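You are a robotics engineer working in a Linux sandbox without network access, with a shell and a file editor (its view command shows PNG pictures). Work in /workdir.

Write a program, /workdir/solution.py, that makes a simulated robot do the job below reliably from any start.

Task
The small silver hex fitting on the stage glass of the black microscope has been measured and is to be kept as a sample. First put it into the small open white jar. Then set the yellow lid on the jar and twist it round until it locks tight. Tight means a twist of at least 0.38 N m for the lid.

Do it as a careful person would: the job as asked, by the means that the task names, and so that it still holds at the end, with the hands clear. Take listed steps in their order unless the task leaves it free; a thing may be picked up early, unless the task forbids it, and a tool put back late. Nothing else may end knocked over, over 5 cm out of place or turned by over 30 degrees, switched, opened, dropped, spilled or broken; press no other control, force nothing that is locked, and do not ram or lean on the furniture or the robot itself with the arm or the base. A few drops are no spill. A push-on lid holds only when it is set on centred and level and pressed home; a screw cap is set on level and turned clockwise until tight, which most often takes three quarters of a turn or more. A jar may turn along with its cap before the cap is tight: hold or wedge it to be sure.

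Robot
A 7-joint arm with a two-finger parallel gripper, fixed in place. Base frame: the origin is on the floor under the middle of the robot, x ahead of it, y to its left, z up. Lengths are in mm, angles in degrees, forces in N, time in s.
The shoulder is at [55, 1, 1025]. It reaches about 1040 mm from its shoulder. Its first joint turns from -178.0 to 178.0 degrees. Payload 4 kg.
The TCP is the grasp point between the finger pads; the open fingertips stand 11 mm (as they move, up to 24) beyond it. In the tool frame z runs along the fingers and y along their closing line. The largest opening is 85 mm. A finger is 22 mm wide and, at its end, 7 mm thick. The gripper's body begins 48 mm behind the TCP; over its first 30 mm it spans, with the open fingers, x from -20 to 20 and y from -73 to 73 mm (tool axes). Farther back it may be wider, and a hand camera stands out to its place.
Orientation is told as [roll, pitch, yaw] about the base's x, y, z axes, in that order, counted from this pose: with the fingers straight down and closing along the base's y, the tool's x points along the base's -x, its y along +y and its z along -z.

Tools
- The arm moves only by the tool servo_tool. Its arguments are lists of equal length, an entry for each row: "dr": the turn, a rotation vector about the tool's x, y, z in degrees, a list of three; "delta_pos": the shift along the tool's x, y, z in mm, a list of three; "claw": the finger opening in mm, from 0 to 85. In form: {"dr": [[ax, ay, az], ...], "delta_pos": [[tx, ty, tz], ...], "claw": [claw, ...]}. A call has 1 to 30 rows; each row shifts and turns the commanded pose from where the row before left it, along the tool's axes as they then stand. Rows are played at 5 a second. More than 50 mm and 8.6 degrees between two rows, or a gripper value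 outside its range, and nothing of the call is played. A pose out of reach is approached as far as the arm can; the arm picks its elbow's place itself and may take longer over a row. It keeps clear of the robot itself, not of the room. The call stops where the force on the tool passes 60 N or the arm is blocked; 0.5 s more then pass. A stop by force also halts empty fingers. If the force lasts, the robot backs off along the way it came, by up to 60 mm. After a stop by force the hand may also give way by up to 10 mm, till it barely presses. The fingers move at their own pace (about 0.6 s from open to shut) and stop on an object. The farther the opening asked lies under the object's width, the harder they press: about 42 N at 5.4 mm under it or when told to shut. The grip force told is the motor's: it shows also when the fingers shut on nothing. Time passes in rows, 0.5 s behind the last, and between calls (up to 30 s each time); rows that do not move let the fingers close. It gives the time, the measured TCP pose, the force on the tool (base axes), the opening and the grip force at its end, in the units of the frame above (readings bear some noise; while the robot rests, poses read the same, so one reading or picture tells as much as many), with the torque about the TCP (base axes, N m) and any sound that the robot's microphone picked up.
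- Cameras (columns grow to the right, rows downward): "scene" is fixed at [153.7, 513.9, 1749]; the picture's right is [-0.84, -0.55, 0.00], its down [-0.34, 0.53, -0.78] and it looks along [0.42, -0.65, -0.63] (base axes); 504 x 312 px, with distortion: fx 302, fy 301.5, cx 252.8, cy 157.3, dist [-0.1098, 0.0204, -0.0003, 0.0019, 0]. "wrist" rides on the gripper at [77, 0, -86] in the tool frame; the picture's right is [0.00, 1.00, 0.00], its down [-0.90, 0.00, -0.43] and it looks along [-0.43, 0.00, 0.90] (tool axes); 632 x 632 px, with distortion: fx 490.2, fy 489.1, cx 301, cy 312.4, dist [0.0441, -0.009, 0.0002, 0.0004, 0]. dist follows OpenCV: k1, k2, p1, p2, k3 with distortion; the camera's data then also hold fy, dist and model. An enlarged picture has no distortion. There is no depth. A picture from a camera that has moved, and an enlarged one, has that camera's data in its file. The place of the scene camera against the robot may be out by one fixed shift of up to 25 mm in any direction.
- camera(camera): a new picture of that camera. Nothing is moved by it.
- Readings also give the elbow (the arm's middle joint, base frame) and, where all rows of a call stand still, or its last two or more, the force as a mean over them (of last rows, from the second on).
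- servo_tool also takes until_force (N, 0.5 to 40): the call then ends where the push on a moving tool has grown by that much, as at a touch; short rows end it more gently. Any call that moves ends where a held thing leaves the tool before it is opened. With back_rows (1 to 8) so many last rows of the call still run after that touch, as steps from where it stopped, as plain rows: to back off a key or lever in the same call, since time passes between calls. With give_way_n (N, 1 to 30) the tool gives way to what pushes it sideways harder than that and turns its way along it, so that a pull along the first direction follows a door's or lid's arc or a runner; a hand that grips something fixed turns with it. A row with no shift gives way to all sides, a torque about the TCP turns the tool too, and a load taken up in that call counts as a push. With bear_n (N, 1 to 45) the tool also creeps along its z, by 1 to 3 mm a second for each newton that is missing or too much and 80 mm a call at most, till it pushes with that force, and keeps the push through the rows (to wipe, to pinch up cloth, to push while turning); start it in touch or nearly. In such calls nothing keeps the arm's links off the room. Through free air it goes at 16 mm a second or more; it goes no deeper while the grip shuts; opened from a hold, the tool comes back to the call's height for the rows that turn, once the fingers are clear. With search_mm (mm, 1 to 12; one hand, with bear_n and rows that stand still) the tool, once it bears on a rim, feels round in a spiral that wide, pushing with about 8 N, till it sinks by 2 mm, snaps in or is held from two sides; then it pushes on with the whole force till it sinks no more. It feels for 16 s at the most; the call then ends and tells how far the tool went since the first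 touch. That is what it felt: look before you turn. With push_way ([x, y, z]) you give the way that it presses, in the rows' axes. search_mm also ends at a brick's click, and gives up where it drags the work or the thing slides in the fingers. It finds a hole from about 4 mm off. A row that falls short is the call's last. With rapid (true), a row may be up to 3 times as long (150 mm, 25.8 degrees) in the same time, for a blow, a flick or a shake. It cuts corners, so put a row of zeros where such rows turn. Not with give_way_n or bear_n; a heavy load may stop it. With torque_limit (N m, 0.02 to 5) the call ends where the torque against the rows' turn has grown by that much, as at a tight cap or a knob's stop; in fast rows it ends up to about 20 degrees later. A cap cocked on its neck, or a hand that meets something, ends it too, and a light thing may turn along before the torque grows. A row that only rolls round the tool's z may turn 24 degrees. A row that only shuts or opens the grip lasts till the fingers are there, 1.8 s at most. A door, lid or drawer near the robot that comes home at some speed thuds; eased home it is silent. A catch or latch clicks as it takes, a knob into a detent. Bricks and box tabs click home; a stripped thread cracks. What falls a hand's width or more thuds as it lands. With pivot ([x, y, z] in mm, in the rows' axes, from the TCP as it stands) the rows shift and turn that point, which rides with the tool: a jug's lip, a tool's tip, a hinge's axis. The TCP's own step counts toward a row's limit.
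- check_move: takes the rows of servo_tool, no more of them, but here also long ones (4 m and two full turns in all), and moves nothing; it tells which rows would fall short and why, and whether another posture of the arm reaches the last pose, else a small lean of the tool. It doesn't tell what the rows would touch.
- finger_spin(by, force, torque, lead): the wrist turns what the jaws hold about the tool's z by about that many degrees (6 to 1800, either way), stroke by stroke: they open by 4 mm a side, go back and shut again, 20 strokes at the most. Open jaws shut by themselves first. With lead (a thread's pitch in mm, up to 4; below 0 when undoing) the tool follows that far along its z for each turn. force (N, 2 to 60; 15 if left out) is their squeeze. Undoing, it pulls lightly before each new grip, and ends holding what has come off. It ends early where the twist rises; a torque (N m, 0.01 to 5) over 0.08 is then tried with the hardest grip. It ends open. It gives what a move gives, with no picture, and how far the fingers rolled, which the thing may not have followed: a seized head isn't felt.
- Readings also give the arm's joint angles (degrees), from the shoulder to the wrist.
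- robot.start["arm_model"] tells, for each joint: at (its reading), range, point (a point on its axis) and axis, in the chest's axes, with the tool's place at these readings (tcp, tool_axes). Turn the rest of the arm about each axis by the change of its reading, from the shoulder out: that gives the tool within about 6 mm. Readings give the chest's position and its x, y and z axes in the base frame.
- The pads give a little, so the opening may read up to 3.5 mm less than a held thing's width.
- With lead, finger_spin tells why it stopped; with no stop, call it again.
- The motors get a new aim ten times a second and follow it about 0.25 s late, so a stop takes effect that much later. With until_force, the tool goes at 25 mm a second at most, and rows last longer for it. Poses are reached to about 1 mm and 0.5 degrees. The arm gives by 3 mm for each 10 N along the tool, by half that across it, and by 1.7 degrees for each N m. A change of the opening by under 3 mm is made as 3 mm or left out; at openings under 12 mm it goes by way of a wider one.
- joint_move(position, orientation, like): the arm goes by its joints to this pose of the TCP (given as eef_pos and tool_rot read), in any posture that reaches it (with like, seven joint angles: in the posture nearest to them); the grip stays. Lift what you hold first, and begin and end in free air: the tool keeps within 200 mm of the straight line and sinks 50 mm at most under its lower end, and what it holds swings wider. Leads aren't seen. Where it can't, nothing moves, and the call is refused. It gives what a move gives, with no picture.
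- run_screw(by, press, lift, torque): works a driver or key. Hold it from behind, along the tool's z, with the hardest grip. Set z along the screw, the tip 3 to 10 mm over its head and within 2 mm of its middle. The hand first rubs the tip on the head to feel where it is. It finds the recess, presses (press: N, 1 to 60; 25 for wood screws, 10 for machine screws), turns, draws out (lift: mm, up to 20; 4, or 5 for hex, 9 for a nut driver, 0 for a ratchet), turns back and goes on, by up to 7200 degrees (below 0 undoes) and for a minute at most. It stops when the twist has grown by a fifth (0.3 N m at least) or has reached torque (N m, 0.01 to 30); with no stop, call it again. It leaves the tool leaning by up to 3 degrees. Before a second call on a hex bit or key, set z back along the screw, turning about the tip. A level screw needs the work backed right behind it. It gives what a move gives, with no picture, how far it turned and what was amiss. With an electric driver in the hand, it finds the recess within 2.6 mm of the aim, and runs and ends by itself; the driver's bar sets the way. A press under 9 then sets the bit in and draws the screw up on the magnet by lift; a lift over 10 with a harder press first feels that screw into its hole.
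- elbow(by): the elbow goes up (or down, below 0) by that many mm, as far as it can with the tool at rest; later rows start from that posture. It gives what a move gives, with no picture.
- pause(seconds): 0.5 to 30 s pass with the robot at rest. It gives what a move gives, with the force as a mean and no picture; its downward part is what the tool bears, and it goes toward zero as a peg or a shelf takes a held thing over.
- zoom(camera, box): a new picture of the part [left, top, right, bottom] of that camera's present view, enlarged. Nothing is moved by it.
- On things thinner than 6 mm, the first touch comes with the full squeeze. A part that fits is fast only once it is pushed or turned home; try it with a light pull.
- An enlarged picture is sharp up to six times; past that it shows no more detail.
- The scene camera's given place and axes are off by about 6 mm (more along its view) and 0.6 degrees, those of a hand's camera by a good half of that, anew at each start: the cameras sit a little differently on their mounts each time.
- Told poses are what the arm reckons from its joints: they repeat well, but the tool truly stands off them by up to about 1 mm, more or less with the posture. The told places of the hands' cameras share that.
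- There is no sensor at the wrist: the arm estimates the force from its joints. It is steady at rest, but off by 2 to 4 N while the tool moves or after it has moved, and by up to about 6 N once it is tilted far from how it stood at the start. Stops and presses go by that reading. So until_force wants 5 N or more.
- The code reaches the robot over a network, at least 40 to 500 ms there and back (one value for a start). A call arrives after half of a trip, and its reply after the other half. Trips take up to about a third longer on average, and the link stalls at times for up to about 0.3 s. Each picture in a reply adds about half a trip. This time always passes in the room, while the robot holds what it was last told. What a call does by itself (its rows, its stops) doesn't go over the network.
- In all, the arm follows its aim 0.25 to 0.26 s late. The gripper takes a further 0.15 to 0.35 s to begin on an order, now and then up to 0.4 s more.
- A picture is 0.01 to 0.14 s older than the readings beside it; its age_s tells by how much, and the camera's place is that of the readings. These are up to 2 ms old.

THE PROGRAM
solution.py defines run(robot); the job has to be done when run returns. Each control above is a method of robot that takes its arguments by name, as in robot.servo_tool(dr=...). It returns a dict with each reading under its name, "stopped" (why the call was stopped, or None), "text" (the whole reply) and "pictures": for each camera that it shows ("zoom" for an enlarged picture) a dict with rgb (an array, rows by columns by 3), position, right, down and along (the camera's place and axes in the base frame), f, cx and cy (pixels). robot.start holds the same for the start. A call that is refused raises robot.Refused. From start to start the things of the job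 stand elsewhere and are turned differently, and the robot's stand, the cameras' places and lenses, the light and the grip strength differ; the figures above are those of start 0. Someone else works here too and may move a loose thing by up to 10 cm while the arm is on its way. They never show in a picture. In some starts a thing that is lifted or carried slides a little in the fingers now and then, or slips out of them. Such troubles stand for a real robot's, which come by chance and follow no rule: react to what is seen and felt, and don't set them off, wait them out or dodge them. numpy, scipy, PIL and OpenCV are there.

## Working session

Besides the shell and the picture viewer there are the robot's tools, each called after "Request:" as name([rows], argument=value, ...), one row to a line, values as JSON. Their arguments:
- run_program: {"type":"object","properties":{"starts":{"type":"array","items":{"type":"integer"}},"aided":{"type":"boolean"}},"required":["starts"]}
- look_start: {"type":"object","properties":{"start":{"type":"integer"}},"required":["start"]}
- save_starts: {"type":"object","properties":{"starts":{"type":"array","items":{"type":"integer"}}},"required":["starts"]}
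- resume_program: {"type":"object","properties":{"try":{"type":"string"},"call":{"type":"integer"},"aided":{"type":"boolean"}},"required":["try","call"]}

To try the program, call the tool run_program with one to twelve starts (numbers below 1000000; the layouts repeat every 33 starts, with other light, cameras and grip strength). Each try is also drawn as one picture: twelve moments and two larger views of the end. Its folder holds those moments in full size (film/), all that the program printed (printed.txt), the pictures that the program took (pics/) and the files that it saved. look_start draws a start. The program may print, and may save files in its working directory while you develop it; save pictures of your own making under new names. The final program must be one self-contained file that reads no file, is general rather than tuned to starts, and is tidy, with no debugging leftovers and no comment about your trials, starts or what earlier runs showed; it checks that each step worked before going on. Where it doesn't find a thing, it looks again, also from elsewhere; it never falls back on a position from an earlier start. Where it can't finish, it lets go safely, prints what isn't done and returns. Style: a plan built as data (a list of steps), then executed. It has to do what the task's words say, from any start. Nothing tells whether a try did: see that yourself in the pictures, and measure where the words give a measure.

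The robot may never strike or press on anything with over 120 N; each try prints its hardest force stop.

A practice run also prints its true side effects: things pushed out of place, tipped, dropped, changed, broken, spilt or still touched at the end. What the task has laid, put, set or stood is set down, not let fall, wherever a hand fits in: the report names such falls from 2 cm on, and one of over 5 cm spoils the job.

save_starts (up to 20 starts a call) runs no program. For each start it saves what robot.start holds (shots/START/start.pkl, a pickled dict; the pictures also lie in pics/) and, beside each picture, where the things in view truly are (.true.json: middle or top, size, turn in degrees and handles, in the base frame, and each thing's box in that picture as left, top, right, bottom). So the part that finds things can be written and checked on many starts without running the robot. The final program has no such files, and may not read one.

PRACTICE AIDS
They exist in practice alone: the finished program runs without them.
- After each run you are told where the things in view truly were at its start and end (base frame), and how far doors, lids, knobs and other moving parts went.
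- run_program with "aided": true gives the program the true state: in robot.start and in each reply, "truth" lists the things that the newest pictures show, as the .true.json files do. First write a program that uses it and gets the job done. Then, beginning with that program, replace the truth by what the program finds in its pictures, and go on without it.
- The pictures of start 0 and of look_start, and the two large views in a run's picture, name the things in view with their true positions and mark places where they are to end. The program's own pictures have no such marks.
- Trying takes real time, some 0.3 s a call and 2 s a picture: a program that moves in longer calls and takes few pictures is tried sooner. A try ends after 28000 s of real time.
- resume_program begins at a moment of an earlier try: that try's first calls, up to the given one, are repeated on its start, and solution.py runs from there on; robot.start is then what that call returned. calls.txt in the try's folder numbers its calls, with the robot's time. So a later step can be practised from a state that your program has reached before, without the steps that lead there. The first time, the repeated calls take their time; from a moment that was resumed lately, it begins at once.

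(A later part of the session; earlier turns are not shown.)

View /workdir/runs/099_start243/film.png

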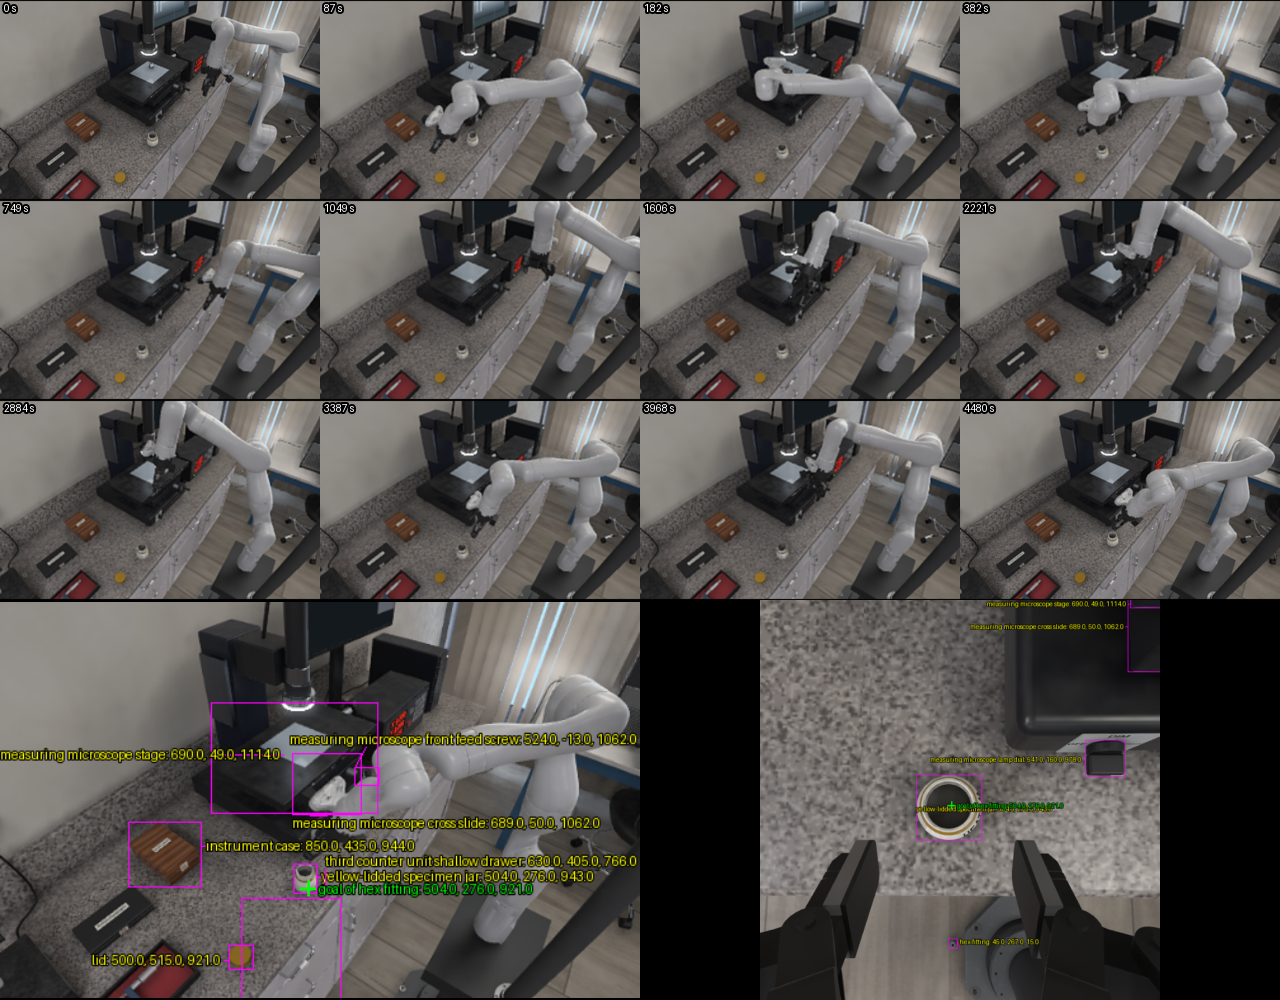

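View /workdir/dev/injar_098.png

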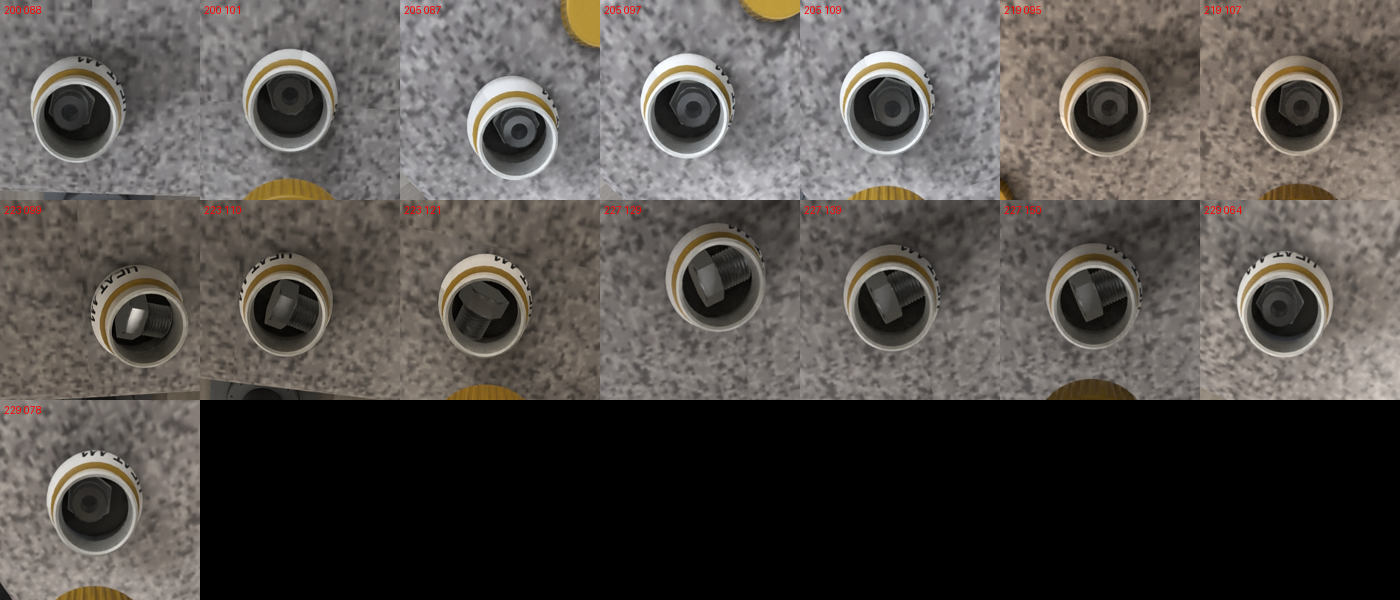

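View /workdir/dev/injar_099.png

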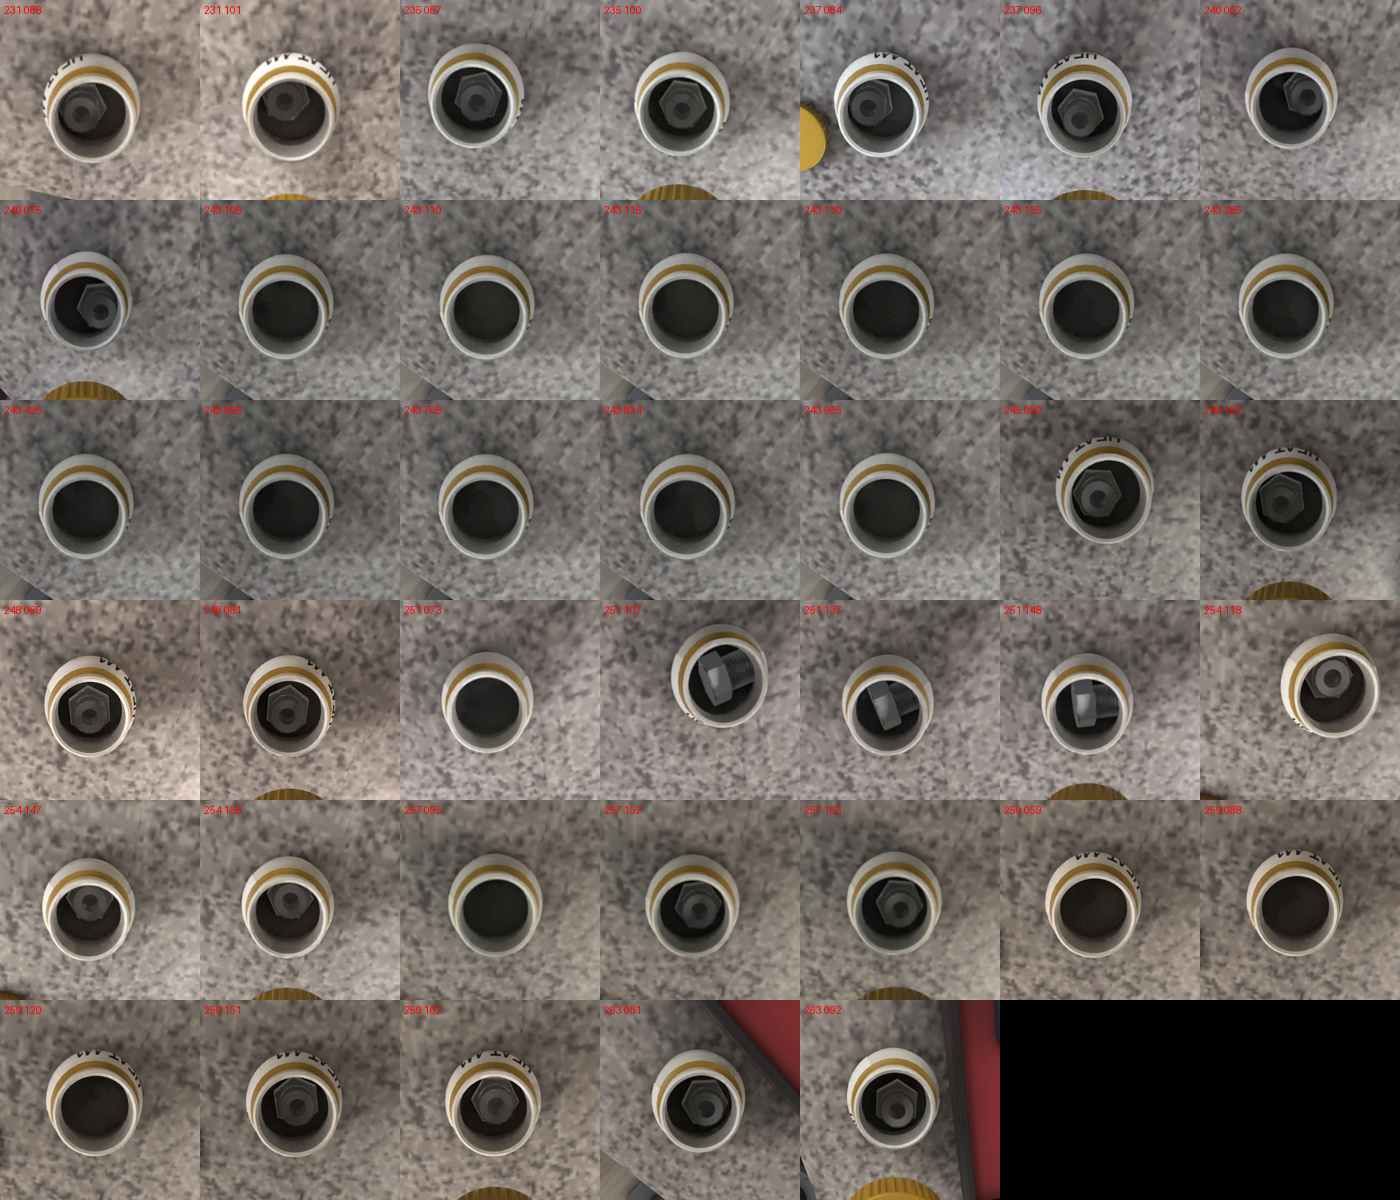

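```bash
cd /workdir && head -c 3000 runs/099_start243/printed.txt; echo ...; tail -n 5 runs/099_start243/printed.txt; wc -l src/*.py; cat dev/injar.py
```

```text
take the fitting: the fitting is not as it was
put the fitting into the jar: the arm did not get there (stopped in row 23: the held thing left the tool; the commanded pose is now the measured one)
find the fitting: the fitting is not to be seen
find the fitting: the fitting is not to be seen
find the fitting: the fitting is not to be seen
find the fitting: the fitting is not to be seen
shift the fitting to where it can be taken: the fitting is not as it was
find the fitting: the fitting is not to be seen
find the fitting: the fitting is not to be seen
shift the fitting to where it can be taken: the fitting is not as it was
find the fitting: the fitting is not to be seen
take the fitting: the fitting is not as it was
Not done: find the fitting; shift the fitting to where it can be taken; take the fitting; put the fitting into the jar; take the lid; set the lid on the jar; run the lid down its thread; wedge the jar; twist the lid tight; put the jar back.
...
find the fitting: the fitting is not to be seen
shift the fitting to where it can be taken: the fitting is not as it was
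find the fitting: the fitting is not to be seen
take the fitting: the fitting is not as it was
Not done: find the fitting; shift the fitting to where it can be taken; take the fitting; put the fitting into the jar; take the lid; set the lid on the jar; run the lid down its thread; wedge the jar; twist the lid tight; put the jar back.
  280 src/a_geom.py
  150 src/b_arm.py
  381 src/c_view.py
  797 src/d_job.py
 1608 total
import sys,glob,json,numpy as np
from PIL import Image,ImageDraw
tiles=[]
for d in sorted(glob.glob(f'runs/{sys.argv[1]}_start*')):
    c=[]
    for j in sorted(glob.glob(d+'/pics/*_wrist.json')):
        m=json.load(open(j))
        if abs(m['position'][2]-1116)<5 and abs(m['along'][2]+0.90)<0.02: c.append(j)
    print(d,[x.split('/')[-1][:3] for x in c])
    for j in c:
        im=Image.open(j.replace('.json','.png')).convert('RGB')
        im=im.crop((150,0,490,340)).resize((200,200)); ImageDraw.Draw(im).text((4,4),d.split('start')[-1]+' '+j.split('/')[-1][:3],fill=(255,0,0)); tiles.append(im)
n=7
W=Image.new('RGB',(200*n,200*((len(tiles)+n-1)//n)))
for k,t in enumerate(tiles): W.paste(t,(200*(k%n),200*(k//n)))
W.save(f'dev/injar_{sys.argv[1]}.png')
```

```bash
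cd /workdir && for s in 248 251 257 259; do echo == $s; cat runs/099_start$s/printed.txt; done; cat src/a_geom.py src/b_arm.py
```

```text
== 248
put the fitting into the jar: the arm did not get there (stopped in row 5: the held thing left the tool; the commanded pose is now the measured one)
The lid bore a twist of 0.44 N m.
The lid bore a twist of 0.50 N m.
twist the lid tight: the push on the lid's edge grew too hard
The lid bore a twist of 0.34 N m.
The lid bore a twist of 0.54 N m.
The fitting is in the jar and the lid is tight.
== 251
take the fitting: the fitting is not as it was
put the fitting into the jar: the jar is not where it was
The lid bore a twist of 0.40 N m.
The lid bore a twist of 0.43 N m.
The lid bore a twist of 0.45 N m.
The lid bore a twist of 0.46 N m.
The fitting is in the jar and the lid is tight.
== 257
make room round the jar: the jar is not where it was
put the fitting into the jar: the arm did not get there (stopped in row 10: the held thing left the tool; the commanded pose is now the measured one)
take the fitting: the arm did not get there (stopped in row 1: the force on the tool changed by as much as was asked; the commanded pose now lies on the row's line, as far along as the tool got)
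take the fitting: the arm did not get there (stopped in row 1: the force on the tool changed by as much as was asked; the commanded pose now lies on the row's line, as far along as the tool got)
take the fitting: the arm did not get there (stopped in row 3: the force on the tool changed by as much as was asked; the commanded pose now lies on the row's line, as far along as the tool got)
The lid bore a twist of 0.45 N m.
The lid bore a twist of 0.49 N m.
The lid bore a twist of 0.47 N m.
The fitting is in the jar and the lid is tight.
== 259
take the fitting: the arm did not get there (stopped in row 3: the held thing left the tool; the commanded pose is now the measured one)
take the fitting: the arm did not get there (stopped in row 3: the held thing left the tool; the commanded pose is now the measured one)
take the fitting: the arm did not get there (stopped in row 3: the held thing left the tool; the commanded pose is now the measured one)
The lid bore a twist of 0.48 N m.
The lid bore a twist of 0.58 N m.
The lid bore a twist of 0.46 N m.
The fitting is in the jar and the lid is tight.
"""Put the hex fitting from the microscope's stage glass into the jar and screw the yellow lid on tight.

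Lengths are in mm, angles in degrees and forces in N. Everything is found with the cameras. One hand cannot
hold the jar and turn the lid, so for the last twist the jar is wedged between the counter and the front of
the microscope's base, and afterwards it is put back where it stood.
"""
import contextlib
import functools
import itertools
from collections import Counter, namedtuple

import cv2
import numpy as np
from scipy.ndimage import gaussian_filter, map_coordinates
from scipy.optimize import least_squares
from scipy.sparse.csgraph import dijkstra
from scipy.spatial.transform import Rotation

# The workplace and the things, heights above the floor.
COUNTER_Z = 914.0
CLUTTER_Z = COUNTER_Z + 65        # nothing loose on the counter is taller
GLASS_Z, GLASS_HALF = 1140.0, 75.0
BASE_FRONT = -140.0               # from the lens axis to the front of the microscope's base
COUNTER_EDGE = -264.0             # from the lens axis to the counter's front edge
JAR_R, MOUTH_R, RIM_Z = 28.0, 18.0, COUNTER_Z + 58
LID_R, LID_H, CAPPED_Z = 23.5, 15.0, COUNTER_Z + 62
HEX_R, HEX_H, STUB_R, BORE_R, FITTING_H = 15.0, 11.7, 9.8, 4.7, 30.0
RESTS = {0: FITTING_H / 2, 99: 12.2, 180: FITTING_H / 2}      # how the fitting can rest: tilt, height of its middle

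# Where to look for things, in the microscope's frame.
COUNTER_SPOTS = [(-110, 400), (-110, 620), (-140, 260), (90, 420), (-140, 820)]
FITTING_SPOTS = [(0, 0), (-110, 300), (-20, 140), (-200, 80), (-110, 480), (60, 290), (-200, -130)]

# The robot.
MAST, MAST_R = (-50.0, 185.0), 36.0           # the post behind the arm
ARM_R = 80.0
CAMERA, CAMERA_AIM = np.array([77.0, 0.0, -86.0]), np.array([-0.43, 0.0, 0.90])
FINGERTIP = 23.6                  # beyond the TCP when the fingers are shut
GIVE = 0.4                        # about how far the arm gives, mm for each N

# How things are handled.
FITTING_GRIP = 13.0               # from the fitting's middle to where it is taken
HOVER = 5.0                       # how far a thing is lifted straight up before it is drawn away
CAP_GRIP_Z = COUNTER_Z + 69
JAR_GRIP_Z, LIFT = COUNTER_Z + 56.5, 12.0
JAR_TILTS = (30.0, 70.0, 50.0)    # of the hand that carries the jar; the flat ones reach under the stage
BEFORE_BASE, BESIDE_BASE = 180.0, 220.0
WEDGE_Y, LANE_X = 42.0, -206.0    # between the dial and the feed screw, and the free way there
BARE = (0.0, 420.0)               # up to here no cases lie beside the microscope
THREAD, THREAD_PUSH = 400.0, 14.0             # a turn and a push that run the lid down its thread
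EDGE_SIDE = 48.0                  # where the fingers bear on the lid's edge, from straight opposite the base
EDGE_SLOPE = 35.0                 # how their tips slope there
EDGE_FORCE = np.array([-28.0, 9.5, 41.0])     # on the hand while it wedges the jar so, in the microscope's frame
EDGE_WAY = (-2.5, 10.0)           # between where and where they stay on the edge, along its tangent there
EDGE_STROKES = (8.0, 5.0)         # by which they drive it along
TIGHT = 0.38                      # N m
ATTEMPTS = 12

# The microscope and its surroundings in its own frame: x toward the wall, y to the left.
BOXES = np.array([
    (-118, 118, -210, 210, 1080, 1140),       # stage
    (-124, 124, -124, 124, 1005, 1080),       # cross slide
    (-140, 295, -178, 178, 914, 1008),        # base
    (-216, -118, -92, -34, 1032, 1092),       # feed screw
    (-168, -137, 96, 126, 963, 993),          # lamp dial
    (35, 155, -48, 48, 1310, 1900),           # head
    (148, 285, -75, 75, 1005, 1900),          # column
    (-150, 330, -900, -215, 914, 1200),       # readout
    (60, 330, -900, -150, 1200, 1900),        # monitor
    (300, 900, -2000, 2000, 0, 3000),         # wall
], float)
POSTS = [(42.0, 1260.0, 1293.0), (35.0, 1290.0, 1900.0)]     # ring light and lens: radius, bottom, top

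UP = np.array([0.0, 0.0, 1.0])
TOOL_AT_ZERO = np.diag([-1.0, 1.0, -1.0])
Pose = namedtuple("Pose", "p R")
Hold = namedtuple("Hold", "name gap hand thing")


class Setback(Exception):
    """A step did not work this time."""


def unit(v):
    return np.asarray(v, float) / np.linalg.norm(v)


def wrap(degrees, period=360.0):
    return (degrees + period / 2) % period - period / 2


def toward(heading):
    return np.array([np.cos(np.radians(heading)), np.sin(np.radians(heading)), 0.0])


def bearing(v):
    return float(np.degrees(np.arctan2(v[1], v[0])))


def angle(cosine):
    return float(np.degrees(np.arccos(np.clip(cosine, -1, 1))))


def at(p, z):
    return np.array([p[0], p[1], z], float)


def at_level(places, z):
    flat = places.reshape(-1, 2)
    return np.column_stack([flat, np.full(len(flat), z)])


def apart(p, q):
    return float(np.hypot(p[0] - q[0], p[1] - q[1]))


def turned(degrees):
    """The matrix of a rotation vector."""
    return Rotation.from_rotvec(degrees, degrees=True).as_matrix()


def turn_between(R0, R1):
    """The rotation vector from R0 to R1 in the axes of R0."""
    return Rotation.from_matrix(R0.T @ R1).as_rotvec(degrees=True)


def tool(heading, tilt=0.0):
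    """Tool axes with the fingers raised by tilt toward the heading, closing level, the camera on top."""
    ahead, s, c = toward(heading), np.sin(np.radians(tilt)), np.cos(np.radians(tilt))
    x, z = ahead * c + UP * s, ahead * s - UP * c
    return np.column_stack([x, np.cross(z, x), z])


def heading_of(R):
    return bearing(np.cross(UP, R[:, 1]))


def tilt_of(R):
    return angle(-R[2, 2])


def shifted(pose, by):
    return Pose(pose.p + by, pose.R)


def is_near(a, b, distance, degrees):
    return np.linalg.norm(a.p - b.p) < distance and np.linalg.norm(turn_between(a.R, b.R)) < degrees


def between(a, b, step, degrees):
    """Evenly spaced poses on the straight way from a (left out) to b."""
    turn = turn_between(a.R, b.R)
    n = int(max(1, np.ceil(np.linalg.norm(b.p - a.p) / step), np.ceil(np.linalg.norm(turn) / degrees)))
    return [Pose(a.p + (b.p - a.p) * k / n, a.R @ turned(turn * k / n)) for k in range(1, n + 1)]


def moved_with(hand, then, thing):
    """Where a thing is that lay so when the hand, which has held it since, was at the pose then."""
    turn = hand.R @ then.R.T
    return Pose(hand.p + turn @ (thing.p - then.p), turn @ thing.R)


def standing(hand, thing, place):
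    """The pose of the hand that stands the thing in it at this place: upright, or on its head if it is so now."""
    turn = Rotation.align_vectors([UP if thing.R[2, 2] > -0.7 else -UP], [thing.R[:, 2]])[0].as_matrix()
    return Pose(place + turn @ (hand.p - thing.p), turn @ hand.R)


def spun(pose, place, degrees, axis=UP):
    """The pose, turned about this axis through this place."""
    turn = turned(axis * degrees)
    return Pose(place + turn @ (pose.p - place), turn @ pose.R)


def grid(centre, spans, steps):
    axes = [c + np.arange(-span, span + step / 2, step) for c, span, step in zip(centre, spans, steps)]
    return np.stack(np.meshgrid(*axes, indexing="ij"), -1)


def circle(radius, n=48):
    a = np.linspace(0, 2 * np.pi, n, endpoint=False)
    return radius * np.column_stack([np.cos(a), np.sin(a), np.zeros(n)])


def cheapest_chain(costs, passable):
    """The cheapest chain of passable links from the first node to the last, without the first; or None."""
    passable = functools.cache(passable)
    while True:
        _, before = dijkstra(costs, indices=0, return_predecessors=True)
        chain = [len(costs) - 1]
        while before[chain[0]] >= 0:
            chain.insert(0, before[chain[0]])
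        if len(chain) == 1:
            return None
        links = list(zip(chain, chain[1:]))
        blocked = next((link for link in links[-1:] + links if not passable(*link)), None)
        if blocked is None:
            return chain[1:]
        costs[blocked] = np.inf


def cheapest_picks(costs, changes):
    """One column for each row of costs, so that these and the costs of changing column are least; or None."""
    totals = [costs[0]]
    for row in costs[1:]:
        totals.append((totals[-1][:, None] + changes).min(0) + row)
    picks = [totals[-1].argmin()]
    for total in totals[-2::-1]:
        picks.insert(0, (total + changes[:, picks[0]]).argmin())
    return picks if np.isfinite(totals[-1].min()) else None


def box_edges(*spans):
    axes = [np.linspace(lo, hi, int(abs(hi - lo) / 12) + 2) for lo, hi in spans]
    return [p for p in itertools.product(*axes) if sum(v in span for v, span in zip(p, spans)) >= 2]


def finger_parts(opening):
    """Points on the edges of each finger's pad and links, in the tool frame."""
    half, tip = opening / 2, 24 - opening ** 2 / 560
    parts = [((-11, 11), (half, half + 9), (tip - 40, tip)),
             ((-14, 14), (half + 3, half + 26), (tip - 62, tip - 36)),
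             ((-18, 18), (half / 2 + 12, half / 2 + 52), (-80, tip - 62))]
    return [np.array(box_edges(*part)) * (1, side, 1) for part in parts for side in (-1, 1)]


@functools.cache
def hand_points(opening):
    """Points on the outside of the hand, its camera and the wrist, in the tool frame; with no opening, no fingers."""
    camera = [(x, y, z) for x, z in ((77, -115), (88, -109), (99, -103), (93, -93), (87, -84), (66, -95))
              for y in (-14, 0, 14)]
    housings = box_edges((-55, -32), (-20, 20), (-122, -85)) + box_edges((35, 81), (-51, 51), (-167, -140))
    wrist = [circle(38 if z > -250 else 48, 16) + z * UP for z in range(-350, -70, 25)]
    return np.vstack([camera, housings] + wrist + (finger_parts(opening) if opening else []))


class Site:
    """The microscope's frame and the room that it leaves."""

    def __init__(self, centre, yaw):
        self.origin, self.yaw, self.axes = at(centre, 0), yaw, turned(UP * yaw)

    def local(self, points):
        return (points - self.origin) @ self.axes

    def point(self, x, y, z):
        return self.origin + self.axes @ (x, y, z)

    def below(self, point):
        """The place on the stage or the counter under a point."""
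        x, y, z = self.local(point)
        return at(point, GLASS_Z if abs(x) < BOXES[0, 1] and abs(y) < BOXES[0, 3] and z > GLASS_Z - 5 else COUNTER_Z)

    def distance(self, points):
        """How far each point is from the microscope and the mast."""
        p = self.local(points)
        out = np.maximum(BOXES[:, 0::2] - p[..., None, :], p[..., None, :] - BOXES[:, 1::2])
        gaps = [np.linalg.norm(np.maximum(out, 0), axis=-1).min(-1),
                np.linalg.norm(points[..., :2] - MAST, axis=-1) - MAST_R]
        r, z = np.hypot(p[..., 0], p[..., 1]), p[..., 2]
        gaps += [np.hypot(np.maximum(r - radius, 0), z - np.clip(z, lo, hi)) for radius, lo, hi in POSTS]
        return np.min(gaps, axis=0)

    def open_places(self, near, reach, eye):
        """Places round near, on the stage or the counter as that is, where a small thing shows from this eye."""
        places = at_level(grid(near[:2], (reach, reach), (4, 4)), near[2])
        x, y, _ = self.local(places).T
        places = places[(abs(x) < BOXES[0, 1] - 8) & (abs(y) < BOXES[0, 3] - 8) if near[2] >= GLASS_Z
                        else x > COUNTER_EDGE + 15]
        gaps = self.distance(np.linspace(places + UP * 15, eye, 16))
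        return places[(gaps[0] > 12) & (gaps.min(0) > 4)]

    def clearance(self, poses, opening, floor=0.0, things=()):
        """A row each for the microscope, a floor and these loose things: its gap to the hand at each pose."""
        points = np.array([pose.p + hand_points(opening) @ pose.R.T for pose in poses])
        gaps = [self.distance(points), points[..., 2] - floor]
        for thing in things:
            beside = np.linalg.norm((points - thing)[..., :2], axis=-1) - JAR_R
            gaps.append(np.hypot(np.maximum(beside, 0), np.maximum(points[..., 2] - thing[2] - 6, 0)))
        return np.min(gaps, axis=2)


class Kinematics:
    """The arm's geometry, from the model that the robot tells."""

    def __init__(self, start):
        model, chest = start["arm_model"], np.array(start["chest position"])
        self.angles, self.limits = np.array(model["at"]), np.array(model["range"], float)
        self.points = np.array(model["point"]) + chest
        self.axes = np.array([unit(axis) for axis in model["axis"]])
        self.tcp = Pose(np.array(model["tcp"]) + chest, np.array(model["tool_axes"]).T)
        self.shoulder = at(self.points[0], self.points[1][2])
        self.upper_arm = float(np.linalg.norm(self.points[3] - self.points[1]))
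        self.forearm = float(np.linalg.norm(self.points[5] - self.points[3]))
        self.hand_length = float((self.tcp.p - self.points[5]) @ self.tcp.R[:, 2])

    def pose(self, joints):
        R, shift = np.eye(3), np.zeros(3)
        for turn, point in zip(turned(self.axes * (joints - self.angles)[:, None]), self.points):
            shift, R = shift + R @ (point - turn @ point), R @ turn
        return Pose(R @ self.tcp.p + shift, R @ self.tcp.R)

    def wrist(self, pose):
        return pose.p - self.hand_length * pose.R[:, 2] - self.shoulder

    def posture(self, pose):
        """The joint angles that reach the pose with the wrist bent forward and the elbow up, or aside from the mast."""
        wrist, upper, fore = self.wrist(pose), self.upper_arm, self.forearm
        reach, ahead = min(np.linalg.norm(wrist), upper + fore - 1), bearing(wrist)
        rise = angle((reach ** 2 + upper ** 2 - fore ** 2) / (2 * upper * reach))
        aside = turned(unit(wrist) * np.clip(1.5 * (ahead - 70), 0, 50))
        elbow = aside @ turned(toward(ahead - 90) * rise) @ unit(wrist) * upper
        swing = ahead + wrap(bearing(elbow) - ahead, 180)
        lean = np.degrees(np.arctan2(elbow @ toward(swing), elbow[2]))
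        R = turned(UP * swing) @ turned((0, lean, 0))
        forearm = R.T @ unit(wrist - elbow)
        twist, bend = bearing(forearm), angle(forearm[2])
        hand = (R @ turned(UP * twist) @ turned((0, bend, 0))).T @ pose.R
        return np.array([swing, lean, -twist, bend, -bearing(hand[:, 2]), angle(hand[2, 2]), bearing(hand[2])])

    def stages(self, start, end):
        """Postures on the even way from start to end, so close that the tool keeps near straight lines between."""
        path = np.array([self.pose(joints).p for joints in np.linspace(start, end, 13)])
        line = np.linspace(path[0], path[-1], 40)
        stray = np.linalg.norm(path[:, None] - line, axis=-1).min(1).max()
        if stray < 150 and path[:, 2].min() > line[:, 2].min() - 30:
            return [end]
        return self.stages(start, (start + end) / 2) + self.stages((start + end) / 2, end)

    def links(self, joints):
        """Points along the upper arm and the forearm."""
        R = turned(UP * joints[0]) @ turned((0, joints[1], 0))
        elbow = self.shoulder + self.upper_arm * R[:, 2]
        wrist = elbow + self.forearm * (R @ turned(-UP * joints[2]) @ turned((0, joints[3], 0)))[:, 2]
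        return np.vstack([np.linspace(self.shoulder, elbow, 6), np.linspace(elbow, wrist, 9)])

    def ease(self, pose):
        """Up to 1 where the arm holds this pose freely; below 0 where it is stretched, folded or locked straight."""
        wrist, joints = self.wrist(pose), self.posture(pose)
        slack = self.upper_arm + self.forearm - np.linalg.norm(wrist)
        spare = np.minimum(joints - self.limits[:, 0], self.limits[:, 1] - joints).min()
        return min(1, (slack - 8) / 70, (np.hypot(*wrist[:2]) - 90) / 90, (joints[5] - 10) / 25, (spare - 3) / 12)


class Arm:
    """Moves of the tool to poses in the base frame."""

    def __init__(self, robot):
        self.robot, self.reading, self.claw = robot, robot.start, 85.0
        self.kinematics = Kinematics(robot.start)

    @property
    def pose(self):
        turn = Rotation.from_euler("xyz", self.reading["tool_rot"], degrees=True).as_matrix()
        return Pose(np.array(self.reading["eef_pos"], float), turn @ TOOL_AT_ZERO)

    @property
    def joints(self):
        return np.array(self.reading["joint angles"], float)

    @property
    def force(self):
        return np.array(self.reading.get("mean force", self.reading["wrist_force"]), float)

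    @property
    def gap(self):
        return self.reading["finger_gap"]

    @property
    def opening(self):
        return max(1, round(self.gap))

    def rows(self, poses):
        pairs = list(zip([self.pose] + poses, poses))
        return {"dr": [turn_between(a.R, b.R).tolist() for a, b in pairs],
                "delta_pos": [(a.R.T @ (b.p - a.p)).tolist() for a, b in pairs],
                "claw": [float(self.claw)] * len(pairs)}

    def play(self, poses, **options):
        """Play one row for each pose; tells why the arm stopped early, or None."""
        rows = self.rows(poses)
        for first in range(0, len(poses), 30):
            self.reading = self.robot.servo_tool(**{k: v[first:first + 30] for k, v in rows.items()}, **options)
            if self.reading["stopped"]:
                return self.reading["stopped"]
        return None

    def move(self, *goals, step=30.0, **options):
        """Go straight from goal to goal, with a halt after each long stretch; it is a setback not to arrive."""
        poses = []
        for a, b in zip((self.pose,) + goals, goals):
            poses += between(a, b, step, 7.0) + [b] * int(np.linalg.norm(b.p - a.p) > step)
        stopped = self.play(poses, **options)
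        if not stopped and np.linalg.norm(self.pose.p - goals[-1].p) > 6:
            stopped = self.play(between(self.pose, goals[-1], step, 7.0), **options)
        if stopped or np.linalg.norm(self.pose.p - goals[-1].p) > 8:
            raise Setback(f"the arm did not get there ({stopped or 'out of reach'})")

    def settle(self, goal, **options):
        """Go to the goal, and once more if much error is left."""
        self.move(goal, **options)
        if not is_near(self.pose, goal, 1.2, 1):
            self.move(goal, **options)

    def feel(self, by, force=6.0):
        """Creep along this shift; tells whether something was touched."""
        return bool(self.play(between(self.pose, shifted(self.pose, by), 2.0, 7.0), until_force=force))

    def grip(self, opening):
        if opening != self.claw:
            self.claw = opening
            self.play([self.pose])

    def rest(self):
        self.play([self.pose] * 2)

    def unload(self):
        """Give way to what the tool presses on, so that nothing springs when the fingers open."""
        for _ in range(3):
            if np.linalg.norm(self.force) > 6:
                self.play(between(self.pose, shifted(self.pose, self.force * GIVE), 4.0, 7.0))

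    def swing(self, pose, joints=None):
        """Go by the joints to the pose, in this posture or the usual one."""
        joints = self.kinematics.posture(pose) if joints is None else joints
        angles = Rotation.from_matrix(pose.R @ TOOL_AT_ZERO).as_euler("xyz", degrees=True)
        self.reading = self.robot.joint_move(position=pose.p.tolist(), orientation=angles.tolist(),
                                             like=joints.tolist())
        if self.reading["stopped"]:
            raise Setback(f"the arm did not get there ({self.reading['stopped']})")
```

```bash
cd /workdir && sed -n 1,420p src/d_job.py
```

```text
def hand_at(point, heading, tilt, beyond=14.0):
    """The pose that has this point between the fingers, so far beyond the TCP."""
    R = tool(heading, tilt)
    return Pose(point - beyond * R[:, 2], R)


def drawn_back(pose, back, up=0.0):
    return shifted(pose, UP * up - toward(heading_of(pose.R)) * back)


def withdrawn(pose, back, up=0.0):
    return shifted(pose, UP * up - pose.R[:, 2] * back)


def lowest(pose, opening, reach=np.inf):
    """The height of the hand's lowest point within this reach of the TCP."""
    points = hand_points(opening)
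    return (pose.p + points[np.linalg.norm(points, axis=1) < reach] @ pose.R.T)[:, 2].min()


def is_lying(fitting):
    return abs(fitting.R[2, 2]) < 0.7


class Rover:
    """Gets the hand about the microscope, and looks."""

    def __init__(self, robot):
        self.robot, self.arm = robot, Arm(robot)
        self.kinematics = self.arm.kinematics
        self.site = self.jar = self.held = None
        self.mount, self.searches, self.refused, self.unreached = np.zeros(6), Counter(), [], []

    def look(self):
        self.arm.rest()
        return View(self.robot.camera(camera="wrist")["pictures"]["wrist"], self.arm.pose, self.arm.gap, self.mount)

    def has_slipped(self):
        return self.held is not None and self.arm.gap < self.held.gap - 6

    def check_hold(self):
        if self.has_slipped():
            raise Setback(f"the {self.held.name} has slipped from the fingers")

    def azimuth(self, point):
        return bearing(point - self.kinematics.shoulder)

    def gaps(self, poses, opening, floor, things=(), postures=None):
        """The rows of gaps round the hand at these poses, and one for the arm."""
        postures = map(self.kinematics.posture, poses) if postures is None else postures
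        arm = self.site.distance(np.array([self.kinematics.links(joints) for joints in postures])).min(1) - ARM_R
        return np.vstack([self.site.clearance(poses, opening, floor, things), arm])

    def merit(self, poses, opening, floor=0.0, things=()):
        """Up to 1 where these poses are easy for the arm and leave room round it; below 0 where they fail."""
        if any(is_near(poses[0], goal, 20, 12) for goal in self.unreached):
            return -1
        ease = min(map(self.kinematics.ease, poses))
        return ease if ease < 0 else min(ease, (self.gaps(poses, opening, floor, things).min() - 3) / 17)

    def best(self, plans, opening, floor=0.0, things=()):
        """The best of these plans, each a cost and a list of poses."""
        rated = [(self.merit(poses, opening, floor, things), cost, poses) for cost, poses in plans]
        rated = [(merit - cost, poses) for merit, cost, poses in rated if merit > 0]
        if not rated:
            raise Setback("there is no room for the hand")
        return max(rated, key=lambda plan: plan[0])[1]

    def vantage(self, target, distance, aside, tilt):
        """A pose that aims the camera at the target, from about this side and tilt."""
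        plans = []
        for turn, lean in itertools.product(range(-60, 61, 15), range(-20, 41, 10)):
            R = tool(self.azimuth(target) + aside + turn, tilt + lean)
            pose = Pose(target - R @ (CAMERA + distance * CAMERA_AIM), R)
            plans.append((0.004 * abs(turn) + 0.012 * abs(lean), [pose]))
        return self.best(plans, 85, CLUTTER_Z + 15)[0]

    def hub(self, azimuth, tilt):
        """A pose near the robot and high up, clear of the mast, and of the microscope wherever that stands."""
        wrist, R = at(self.kinematics.shoulder + toward(max(azimuth, -10)) * 100, 1450), tool(azimuth, tilt)
        return Pose(wrist + self.kinematics.hand_length * R[:, 2], R)

    def is_clear(self, poses, postures):
        """Whether the arm has room on this way; near its ends, about as much as there will do."""
        jar = [] if self.jar is None else [self.jar + UP * 15 * bool(self.held)]
        gaps = self.gaps(poses, self.arm.opening, CLUTTER_Z, jar, postures)
        gone = np.cumsum([0] + [np.linalg.norm(b.p - a.p) for a, b in zip(poses, poses[1:])])
        enough = np.minimum(gaps[:, :1] + 0.08 * gone, gaps[:, -1:] + 0.08 * (gone[-1] - gone))
        return np.all(gaps > np.minimum(25, enough - 3))

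    def can_swing(self, start, end):
        """Whether turning the joints evenly takes the arm on a clear way, and not one that the robot has refused."""
        postures = np.linspace(start, end, 20 + int(abs(end - start).max() / 8))
        return (not any(np.allclose((start, end), way, atol=8) for way in self.refused)
                and self.is_clear([self.kinematics.pose(joints) for joints in postures], postures))

    def can_move(self, start, end):
        """Whether the straight way between two poses is clear, and easy for the arm."""
        path = [start] + between(start, end, 20, 7)
        postures = np.array([self.kinematics.posture(pose) for pose in path])
        return (min(map(self.kinematics.ease, path[1:])) > 0 and abs(np.diff(postures[:, 3:], axis=0)).max() < 25
                and self.is_clear(path, postures))

    def waypoints(self, goal, tilts, places):
        """The present pose, poses in free air with these tilts at these places, and the goal."""
        ends = self.arm.pose, goal
        poses = [withdrawn(end, back, up) for end in ends for back, up in ((0, 70), (0, 200), (70, 0), (140, 50))]
        for place in itertools.starmap(self.site.point, itertools.product(*places)):
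            poses += [Pose(place, tool(self.azimuth(place) + turn, tilt))
                      for tilt in tilts for turn in (-90, -45, 0, 60)]
        return [ends[0], *(pose for pose in poses if self.merit([pose], 85, CLUTTER_Z) > 0.15), goal]

    def route(self, poses, passable):
        """The cheapest way by some of these poses from the first to the last, or None; a load is kept back from the
        counter's edge."""
        joints = np.array([self.arm.joints] + [self.kinematics.posture(pose) for pose in poses[1:]])
        points = np.array([pose.p for pose in poses])
        costs = 40 + abs(joints[:, None] - joints).max(-1) + 0.3 * np.linalg.norm(points[:, None] - points, axis=-1)
        if self.held:
            costs += 2 * np.maximum(0, COUNTER_EDGE + 230 - self.site.local(points)[:, 0])
        chain = cheapest_chain(costs, lambda a, b: passable(poses[a], poses[b], joints[a], joints[b]))
        return chain and [poses[k] for k in chain]

    def swing_to(self, goal):
        """Try to reach a pose by the joints; tells whether that worked."""
        poses = self.waypoints(goal, (10, 50), ((-340, -170, 0), (-40, 160, 340), (1070, 1240)))
        way = self.route(poses, lambda _, __, start, end: self.can_swing(start, end))
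        for pose in way or ():
            start, end = self.arm.joints, self.kinematics.posture(pose)
            try:
                for joints in self.kinematics.stages(start, end)[:-1]:
                    self.arm.swing(self.kinematics.pose(joints), joints)
                self.arm.swing(pose)
            except self.robot.Refused:
                self.refused.append((start, end))
                return False
        return bool(way)

    def go(self, goal):
        """Bring the hand round the microscope to a pose in free air: by the joints if it is empty, else straight."""
        if self.held or not self.swing_to(goal):
            poses = self.waypoints(goal, (tilt_of(goal.R), 25), ((-220, -110, -30), (-40, 140, 310), (1070, 1205)))
            way = self.route(poses, lambda start, end, *_: self.can_move(start, end))
            if way is None:
                self.unreached.append(goal)
                raise Setback("there is no clear way for the arm")
            self.arm.move(*way)

    def seek(self, name, find, targets):
        """Look for a thing round one target after the other, and then round each from other sides."""
        if not self.held:
            self.arm.grip(85)
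        self.searches[name] += 1
        as_held = tilt_of(self.arm.pose.R)
        for aside, target in itertools.product(np.roll((35, -80, -25), self.searches[name]), targets):
            tilt = as_held if self.held else 65 if target[2] >= GLASS_Z else 15
            try:
                self.go(self.vantage(target, 270, aside, tilt))
            except Setback:
                self.check_hold()
                continue
            found = find(self.look(), target, 220)
            if found is not None:
                return found
        raise Setback(f"the {name} is not to be seen")


def find_loose_lid(view, near, reach):
    return find_lid(view, near, reach, COUNTER_Z + LID_H)


def find_capped_jar(view, near, reach):
    lid = find_lid(view, near, reach, CAPPED_Z)
    return None if lid is None else at(lid, RIM_Z)


class Job(Rover):
    """The steps of the job, and what is known of the things: None for one that has to be looked for."""

    def __init__(self, robot):
        super().__init__(robot)
        self.lid = self.fitting = self.home = self.overview = None
        self.last_seen, self.tried = {}, []
        self.calibrated = self.held_by_end = self.carried = self.filled = self.capped = self.threaded = False
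        self.firm_twists, self.edge_push = 0, np.linalg.norm(EDGE_FORCE)

    @property
    def tight(self):
        return self.threaded and self.firm_twists >= 3

    # The workplace

    def find_microscope(self):
        self.arm.move(Pose(at(self.arm.pose.p, max(self.arm.pose.p[2], 1200)), self.arm.pose.R))
        shoulder, aside = self.kinematics.shoulder, (0, 7, -7)[self.searches["microscope"] % 3]
        self.searches["microscope"] += 1
        for azimuth in (-15, -55, 25, 65, -95, -35, 5, 45):
            self.arm.swing(self.hub(azimuth + aside, 65))
            first = find_glass(self.look(), shoulder)
            if not first:
                continue
            dip = np.degrees(np.arctan2(1410 - GLASS_Z, apart(first.origin, shoulder) - 330))
            self.arm.swing(self.hub(self.azimuth(first.origin), np.clip(108 - dip, 50, 75)))
            self.overview = self.look()
            second = find_glass(self.overview, shoulder)
            if second and apart(first.origin, second.origin) < 60:
                self.site = second
                return
        raise Setback("the microscope is not to be seen")

    def refit_site(self, view):
        """Place the microscope more exactly, if this view shows its glass."""
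        place = fit_glass(view, (*self.site.origin[:2], self.site.yaw), 24, 3)
        if place is not None:
            self.site = Site(place[:2], place[2])

    def survey_counter(self):
        """Calibrate the wrist camera on the counter's grain, and note the jar and the lid if they show."""
        centre, views = self.site.point(*COUNTER_SPOTS[0], COUNTER_Z), []
        for distance, aside, tilt in ((390, 0, 50), (300, -60, 35), (260, 0, 0), (300, 60, 15), (300, -110, 10)):
            with contextlib.suppress(Setback):
                self.go(self.vantage(centre, distance, aside, tilt))
                views.append(self.look())
        mount = mount_error(views, centre)
        if mount is None:
            raise Setback("the views of the counter do not agree")
        self.mount, self.calibrated = mount, True
        self.overview.remount(mount)
        self.refit_site(self.overview)
        for view in reversed(views):
            self.lid = find_loose_lid(view, centre, 280) if self.lid is None else self.lid
            self.jar = find_jar(view, centre, 280) if self.jar is None else self.jar

    def lose(self, name, place):
        """Note that a thing has to be looked for, first round this place."""
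        self.last_seen[name] = self.site.below(place)
        setattr(self, name, None)

    def places_to_look(self, name, spots):
        first = [self.last_seen[name]] if name in self.last_seen else []
        return first + [self.site.below(self.site.point(x, y, GLASS_Z)) for x, y in spots]

    def others(self, name):
        """Where the other loose things are."""
        things = {"jar": self.jar, "lid": None if self.capped else self.lid,
                  "fitting": None if self.filled or self.fitting is None else self.fitting.p}
        return [place for other, place in things.items() if other != name and place is not None]

    # Holding things

    def grasp_plan(self, point, heading, tilt, beyond=15.0, width=20):
        """The poses for taking a low thing at this point: looking from just behind, and hovering over the hold."""
        grasp, floor = hand_at(point, heading, tilt, beyond), self.site.below(point)[2]
        grasp = shifted(grasp, UP * max(0, floor + 1.5 - lowest(grasp, width), floor + 4 - lowest(grasp, 0)))
        return [withdrawn(grasp, 55), shifted(grasp, UP * HOVER)]

    def jar_hides(self, place, pose):
        """Whether the jar is in the way of the wrist camera's look at this place, with the hand at this pose."""
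        sight = np.linspace(place, pose.p + pose.R @ CAMERA, 20)
        return any(apart(point, self.jar) < JAR_R + 6 for point in sight if point[2] < RIM_Z + 5)

    def approach(self, name, place, plans, opening):
        """Go to the first pose of the best plan to take a thing at this place, and tell the other poses. Plans
        count for less if the jar hides the thing from there, or if they have been tried in vain."""
        def doubt(pose):
            return 2 * self.jar_hides(place, pose) + 0.6 * sum(is_near(pose, other, 40, 25) for other in self.tried)

        first, *rest = self.best([(cost + doubt(poses[0]), poses) for cost, poses in plans], opening,
                                 things=self.others(name))
        self.tried.append(first)
        self.arm.grip(opening)
        self.go(first)
        return rest

    def take(self, name, thing, narrowest, widest):
        """Shut the fingers on a thing with this pose; they push it to the middle between them."""
        opening = self.arm.claw
        self.arm.grip(0)
        if not narrowest < self.arm.gap < widest:
            self.arm.grip(opening)
            self.lose(name, thing.p)
            raise Setback(f"the fingers did not shut on the {name}")
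        across = self.arm.pose.R[:, 1]
        centred = shifted(thing, across * (across @ (self.arm.pose.p - thing.p)))
        self.held, self.tried = Hold(name, self.arm.gap, self.arm.pose, centred), []

    def hold(self, thing):
        self.held = self.held._replace(hand=self.arm.pose, thing=thing)

    def holds(self, name):
        return self.held is not None and self.held.name == name

    @property
    def thing(self):
        """The pose of what the hand holds."""
        return moved_with(self.arm.pose, self.held.hand, self.held.thing)

    def release(self):
        self.arm.unload()
        self.arm.grip(min(85, self.held.gap + 15))
        self.held = None

    def put_aside(self):
        """Set what the hand holds down on a bare part of the counter, if possible so that it is easy to take again."""
        hand, thing, others, plans = self.arm.pose, self.thing, self.others(self.held.name), []
        spots = [self.site.point(x, y, COUNTER_Z + 30) for x in range(-160, -30, 40) for y in range(280, 440, 50)]
        for spot, turn, steeper in itertools.product(spots, range(-180, 180, 20), (0, 30)):
            down, laid = (spun(spun(shifted(pose, spot - thing.p), spot, -steeper, hand.R[:, 1]), spot, turn)
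                          for pose in (hand, thing))
            free = min([130] + [apart(spot, other) for other in others])
            cost = 0.002 * abs(turn) + 0.02 * steeper + 0.001 * apart(spot, thing.p) - 0.02 * free
            again = self.merit(next(self.fitting_plans(laid))[1], 38, things=others) if is_lying(laid) else 1
            plans.append((cost - 2 * min(again, 0.4), [shifted(down, UP * 70), down]))
        above, down = self.best(plans, 62, COUNTER_Z - 10, others)
        self.go(above)
        self.arm.move(down)
        self.let_go()

    def let_go(self):
        """Lower what the hand holds until it rests, open the fingers and draw them clear."""
        self.arm.feel(-UP * (self.thing.p[2] - self.site.below(self.thing.p)[2]))
        self.lose(self.held.name, self.thing.p)
        self.release()
        self.back_off()

    def back_off(self):
        arm = self.arm
        if self.site and self.gaps([arm.pose], arm.opening, CLUTTER_Z).min() < 15:
            away = shifted(arm.pose, UP * 30) if self.held else withdrawn(arm.pose, 50, 10)
            arm.play(between(arm.pose, away, 10, 7), until_force=15)

    def recover(self):
        """After a setback: ease the hand, note what it has lost, and get it clear."""
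        self.arm.unload()
        self.arm.play([self.arm.pose] * 5)
        if self.has_slipped():
            if self.jar is not None:
                self.lose("jar", self.jar)
            self.lose(self.held.name, self.thing.p)
            self.held = None
        if self.holds("jar"):
            self.let_go()
        self.back_off()

    def give_up(self):
        """Leave nothing in the hand, and the jar where it stood if that can be done."""
        with contextlib.suppress(Setback, self.robot.Refused):
            if self.held:
                self.put_aside()
            if self.carried and self.jar is not None:
                self.put_jar_back()
        self.recover()
        if self.held:
            self.let_go()

    # The jar

    def jar_in(self, view, near, reach):
        """The jar's place in a view, or None; notes whether the lid is on it."""
        for capped in (self.capped, not self.capped) if self.filled and not self.held else (self.capped,):
            found = (find_capped_jar if capped else find_jar)(view, near, reach)
            if found is not None:
                if self.capped and not capped:
                    self.lose("lid", found)
                self.capped, self.threaded = capped, self.threaded and capped
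                return found
        return None

    def locate_jar(self):
        self.jar = self.seek("jar", self.jar_in, self.places_to_look("jar", COUNTER_SPOTS))

    def spot_jar(self, view):
        """Update the jar's place from a near view; it is a setback if it is not about where it was. Its home is
        where it was first seen so."""
        found = self.jar_in(view, self.jar, 20)
        if found is None or apart(found, self.jar) > 15:
            self.lose("jar", self.jar)
            raise Setback("the jar is not where it was")
        self.jar = found
        if self.home is None:
            x, y, _ = self.site.local(found)
            self.home = self.site.point(max(x, COUNTER_EDGE + 42), max(y, BESIDE_BASE), RIM_Z)

    def jar_hold(self, place, heading, tilt):
        """The poses for taking the jar by its top at this place, or leaving it there: above, behind, at it, lifted."""
        pose = hand_at(at(place, JAR_GRIP_Z), heading, tilt)
        return [withdrawn(pose, 60, 50), withdrawn(pose, 60), pose, shifted(pose, UP * LIFT)]

    def room_to_hold(self, place):
        """The merit of the best steep hold on a jar at this place."""
        return max(self.merit(self.jar_hold(place, heading, JAR_TILTS[0]), 60) for heading in range(0, 360, 15))

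    def room_to_turn(self, place):
        """The merit of turning the hand round and round above a jar at this place."""
        poses = [Pose(at(place, z), tool(self.azimuth(place) + turn))
                 for turn in range(0, 360, 30) for z in (982, 1030)]
        return min(self.merit(poses[:2], 62), (self.site.clearance(poses, 62).min() - 3) / 17)

    def jar_way(self, place, tilt):
        """Holds on the jar all along a low way to this place, round the base and the cases; or None."""
        start, end = self.site.local(self.jar), self.site.local(place)
        corners = [np.minimum(start[:2], BARE), np.minimum(end[:2], BARE)]
        if min(start[1], end[1]) < BEFORE_BASE:
            corners[1:1] = [(LANE_X, y) for _, y in corners]
        corners = [self.jar, *(self.site.point(x, y, RIM_Z) for x, y in corners), place]
        spots = [self.jar] + [spot for a, b in zip(corners, corners[1:])
                              for spot in np.linspace(a, b, int(np.ceil(apart(a, b) / 25)) + 1)[1:]] + [place]
        headings = np.arange(-180, 180, 6)
        holds = [[self.jar_hold(spot, self.site.yaw + heading, tilt) for heading in headings] for spot in spots]
        merits = np.array([[self.merit(hold if k in (0, len(spots) - 1) else hold[-1:], 60) for hold in row]
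                           for k, row in enumerate(holds)])
        turns = abs(wrap(headings[:, None] - headings))
        picks = cheapest_picks(np.where(merits > 0, (1 - merits) ** 2 + 0.0002 * abs(headings), np.inf),
                               np.where(turns <= 18, 0.004 * turns, np.inf))
        return picks and [row[pick] for row, pick in zip(holds, picks)]

    def carry_jar(self, places, short=0.0):
        """Take the jar and carry it until it hangs above the first of these places that it can be brought to, or so
```

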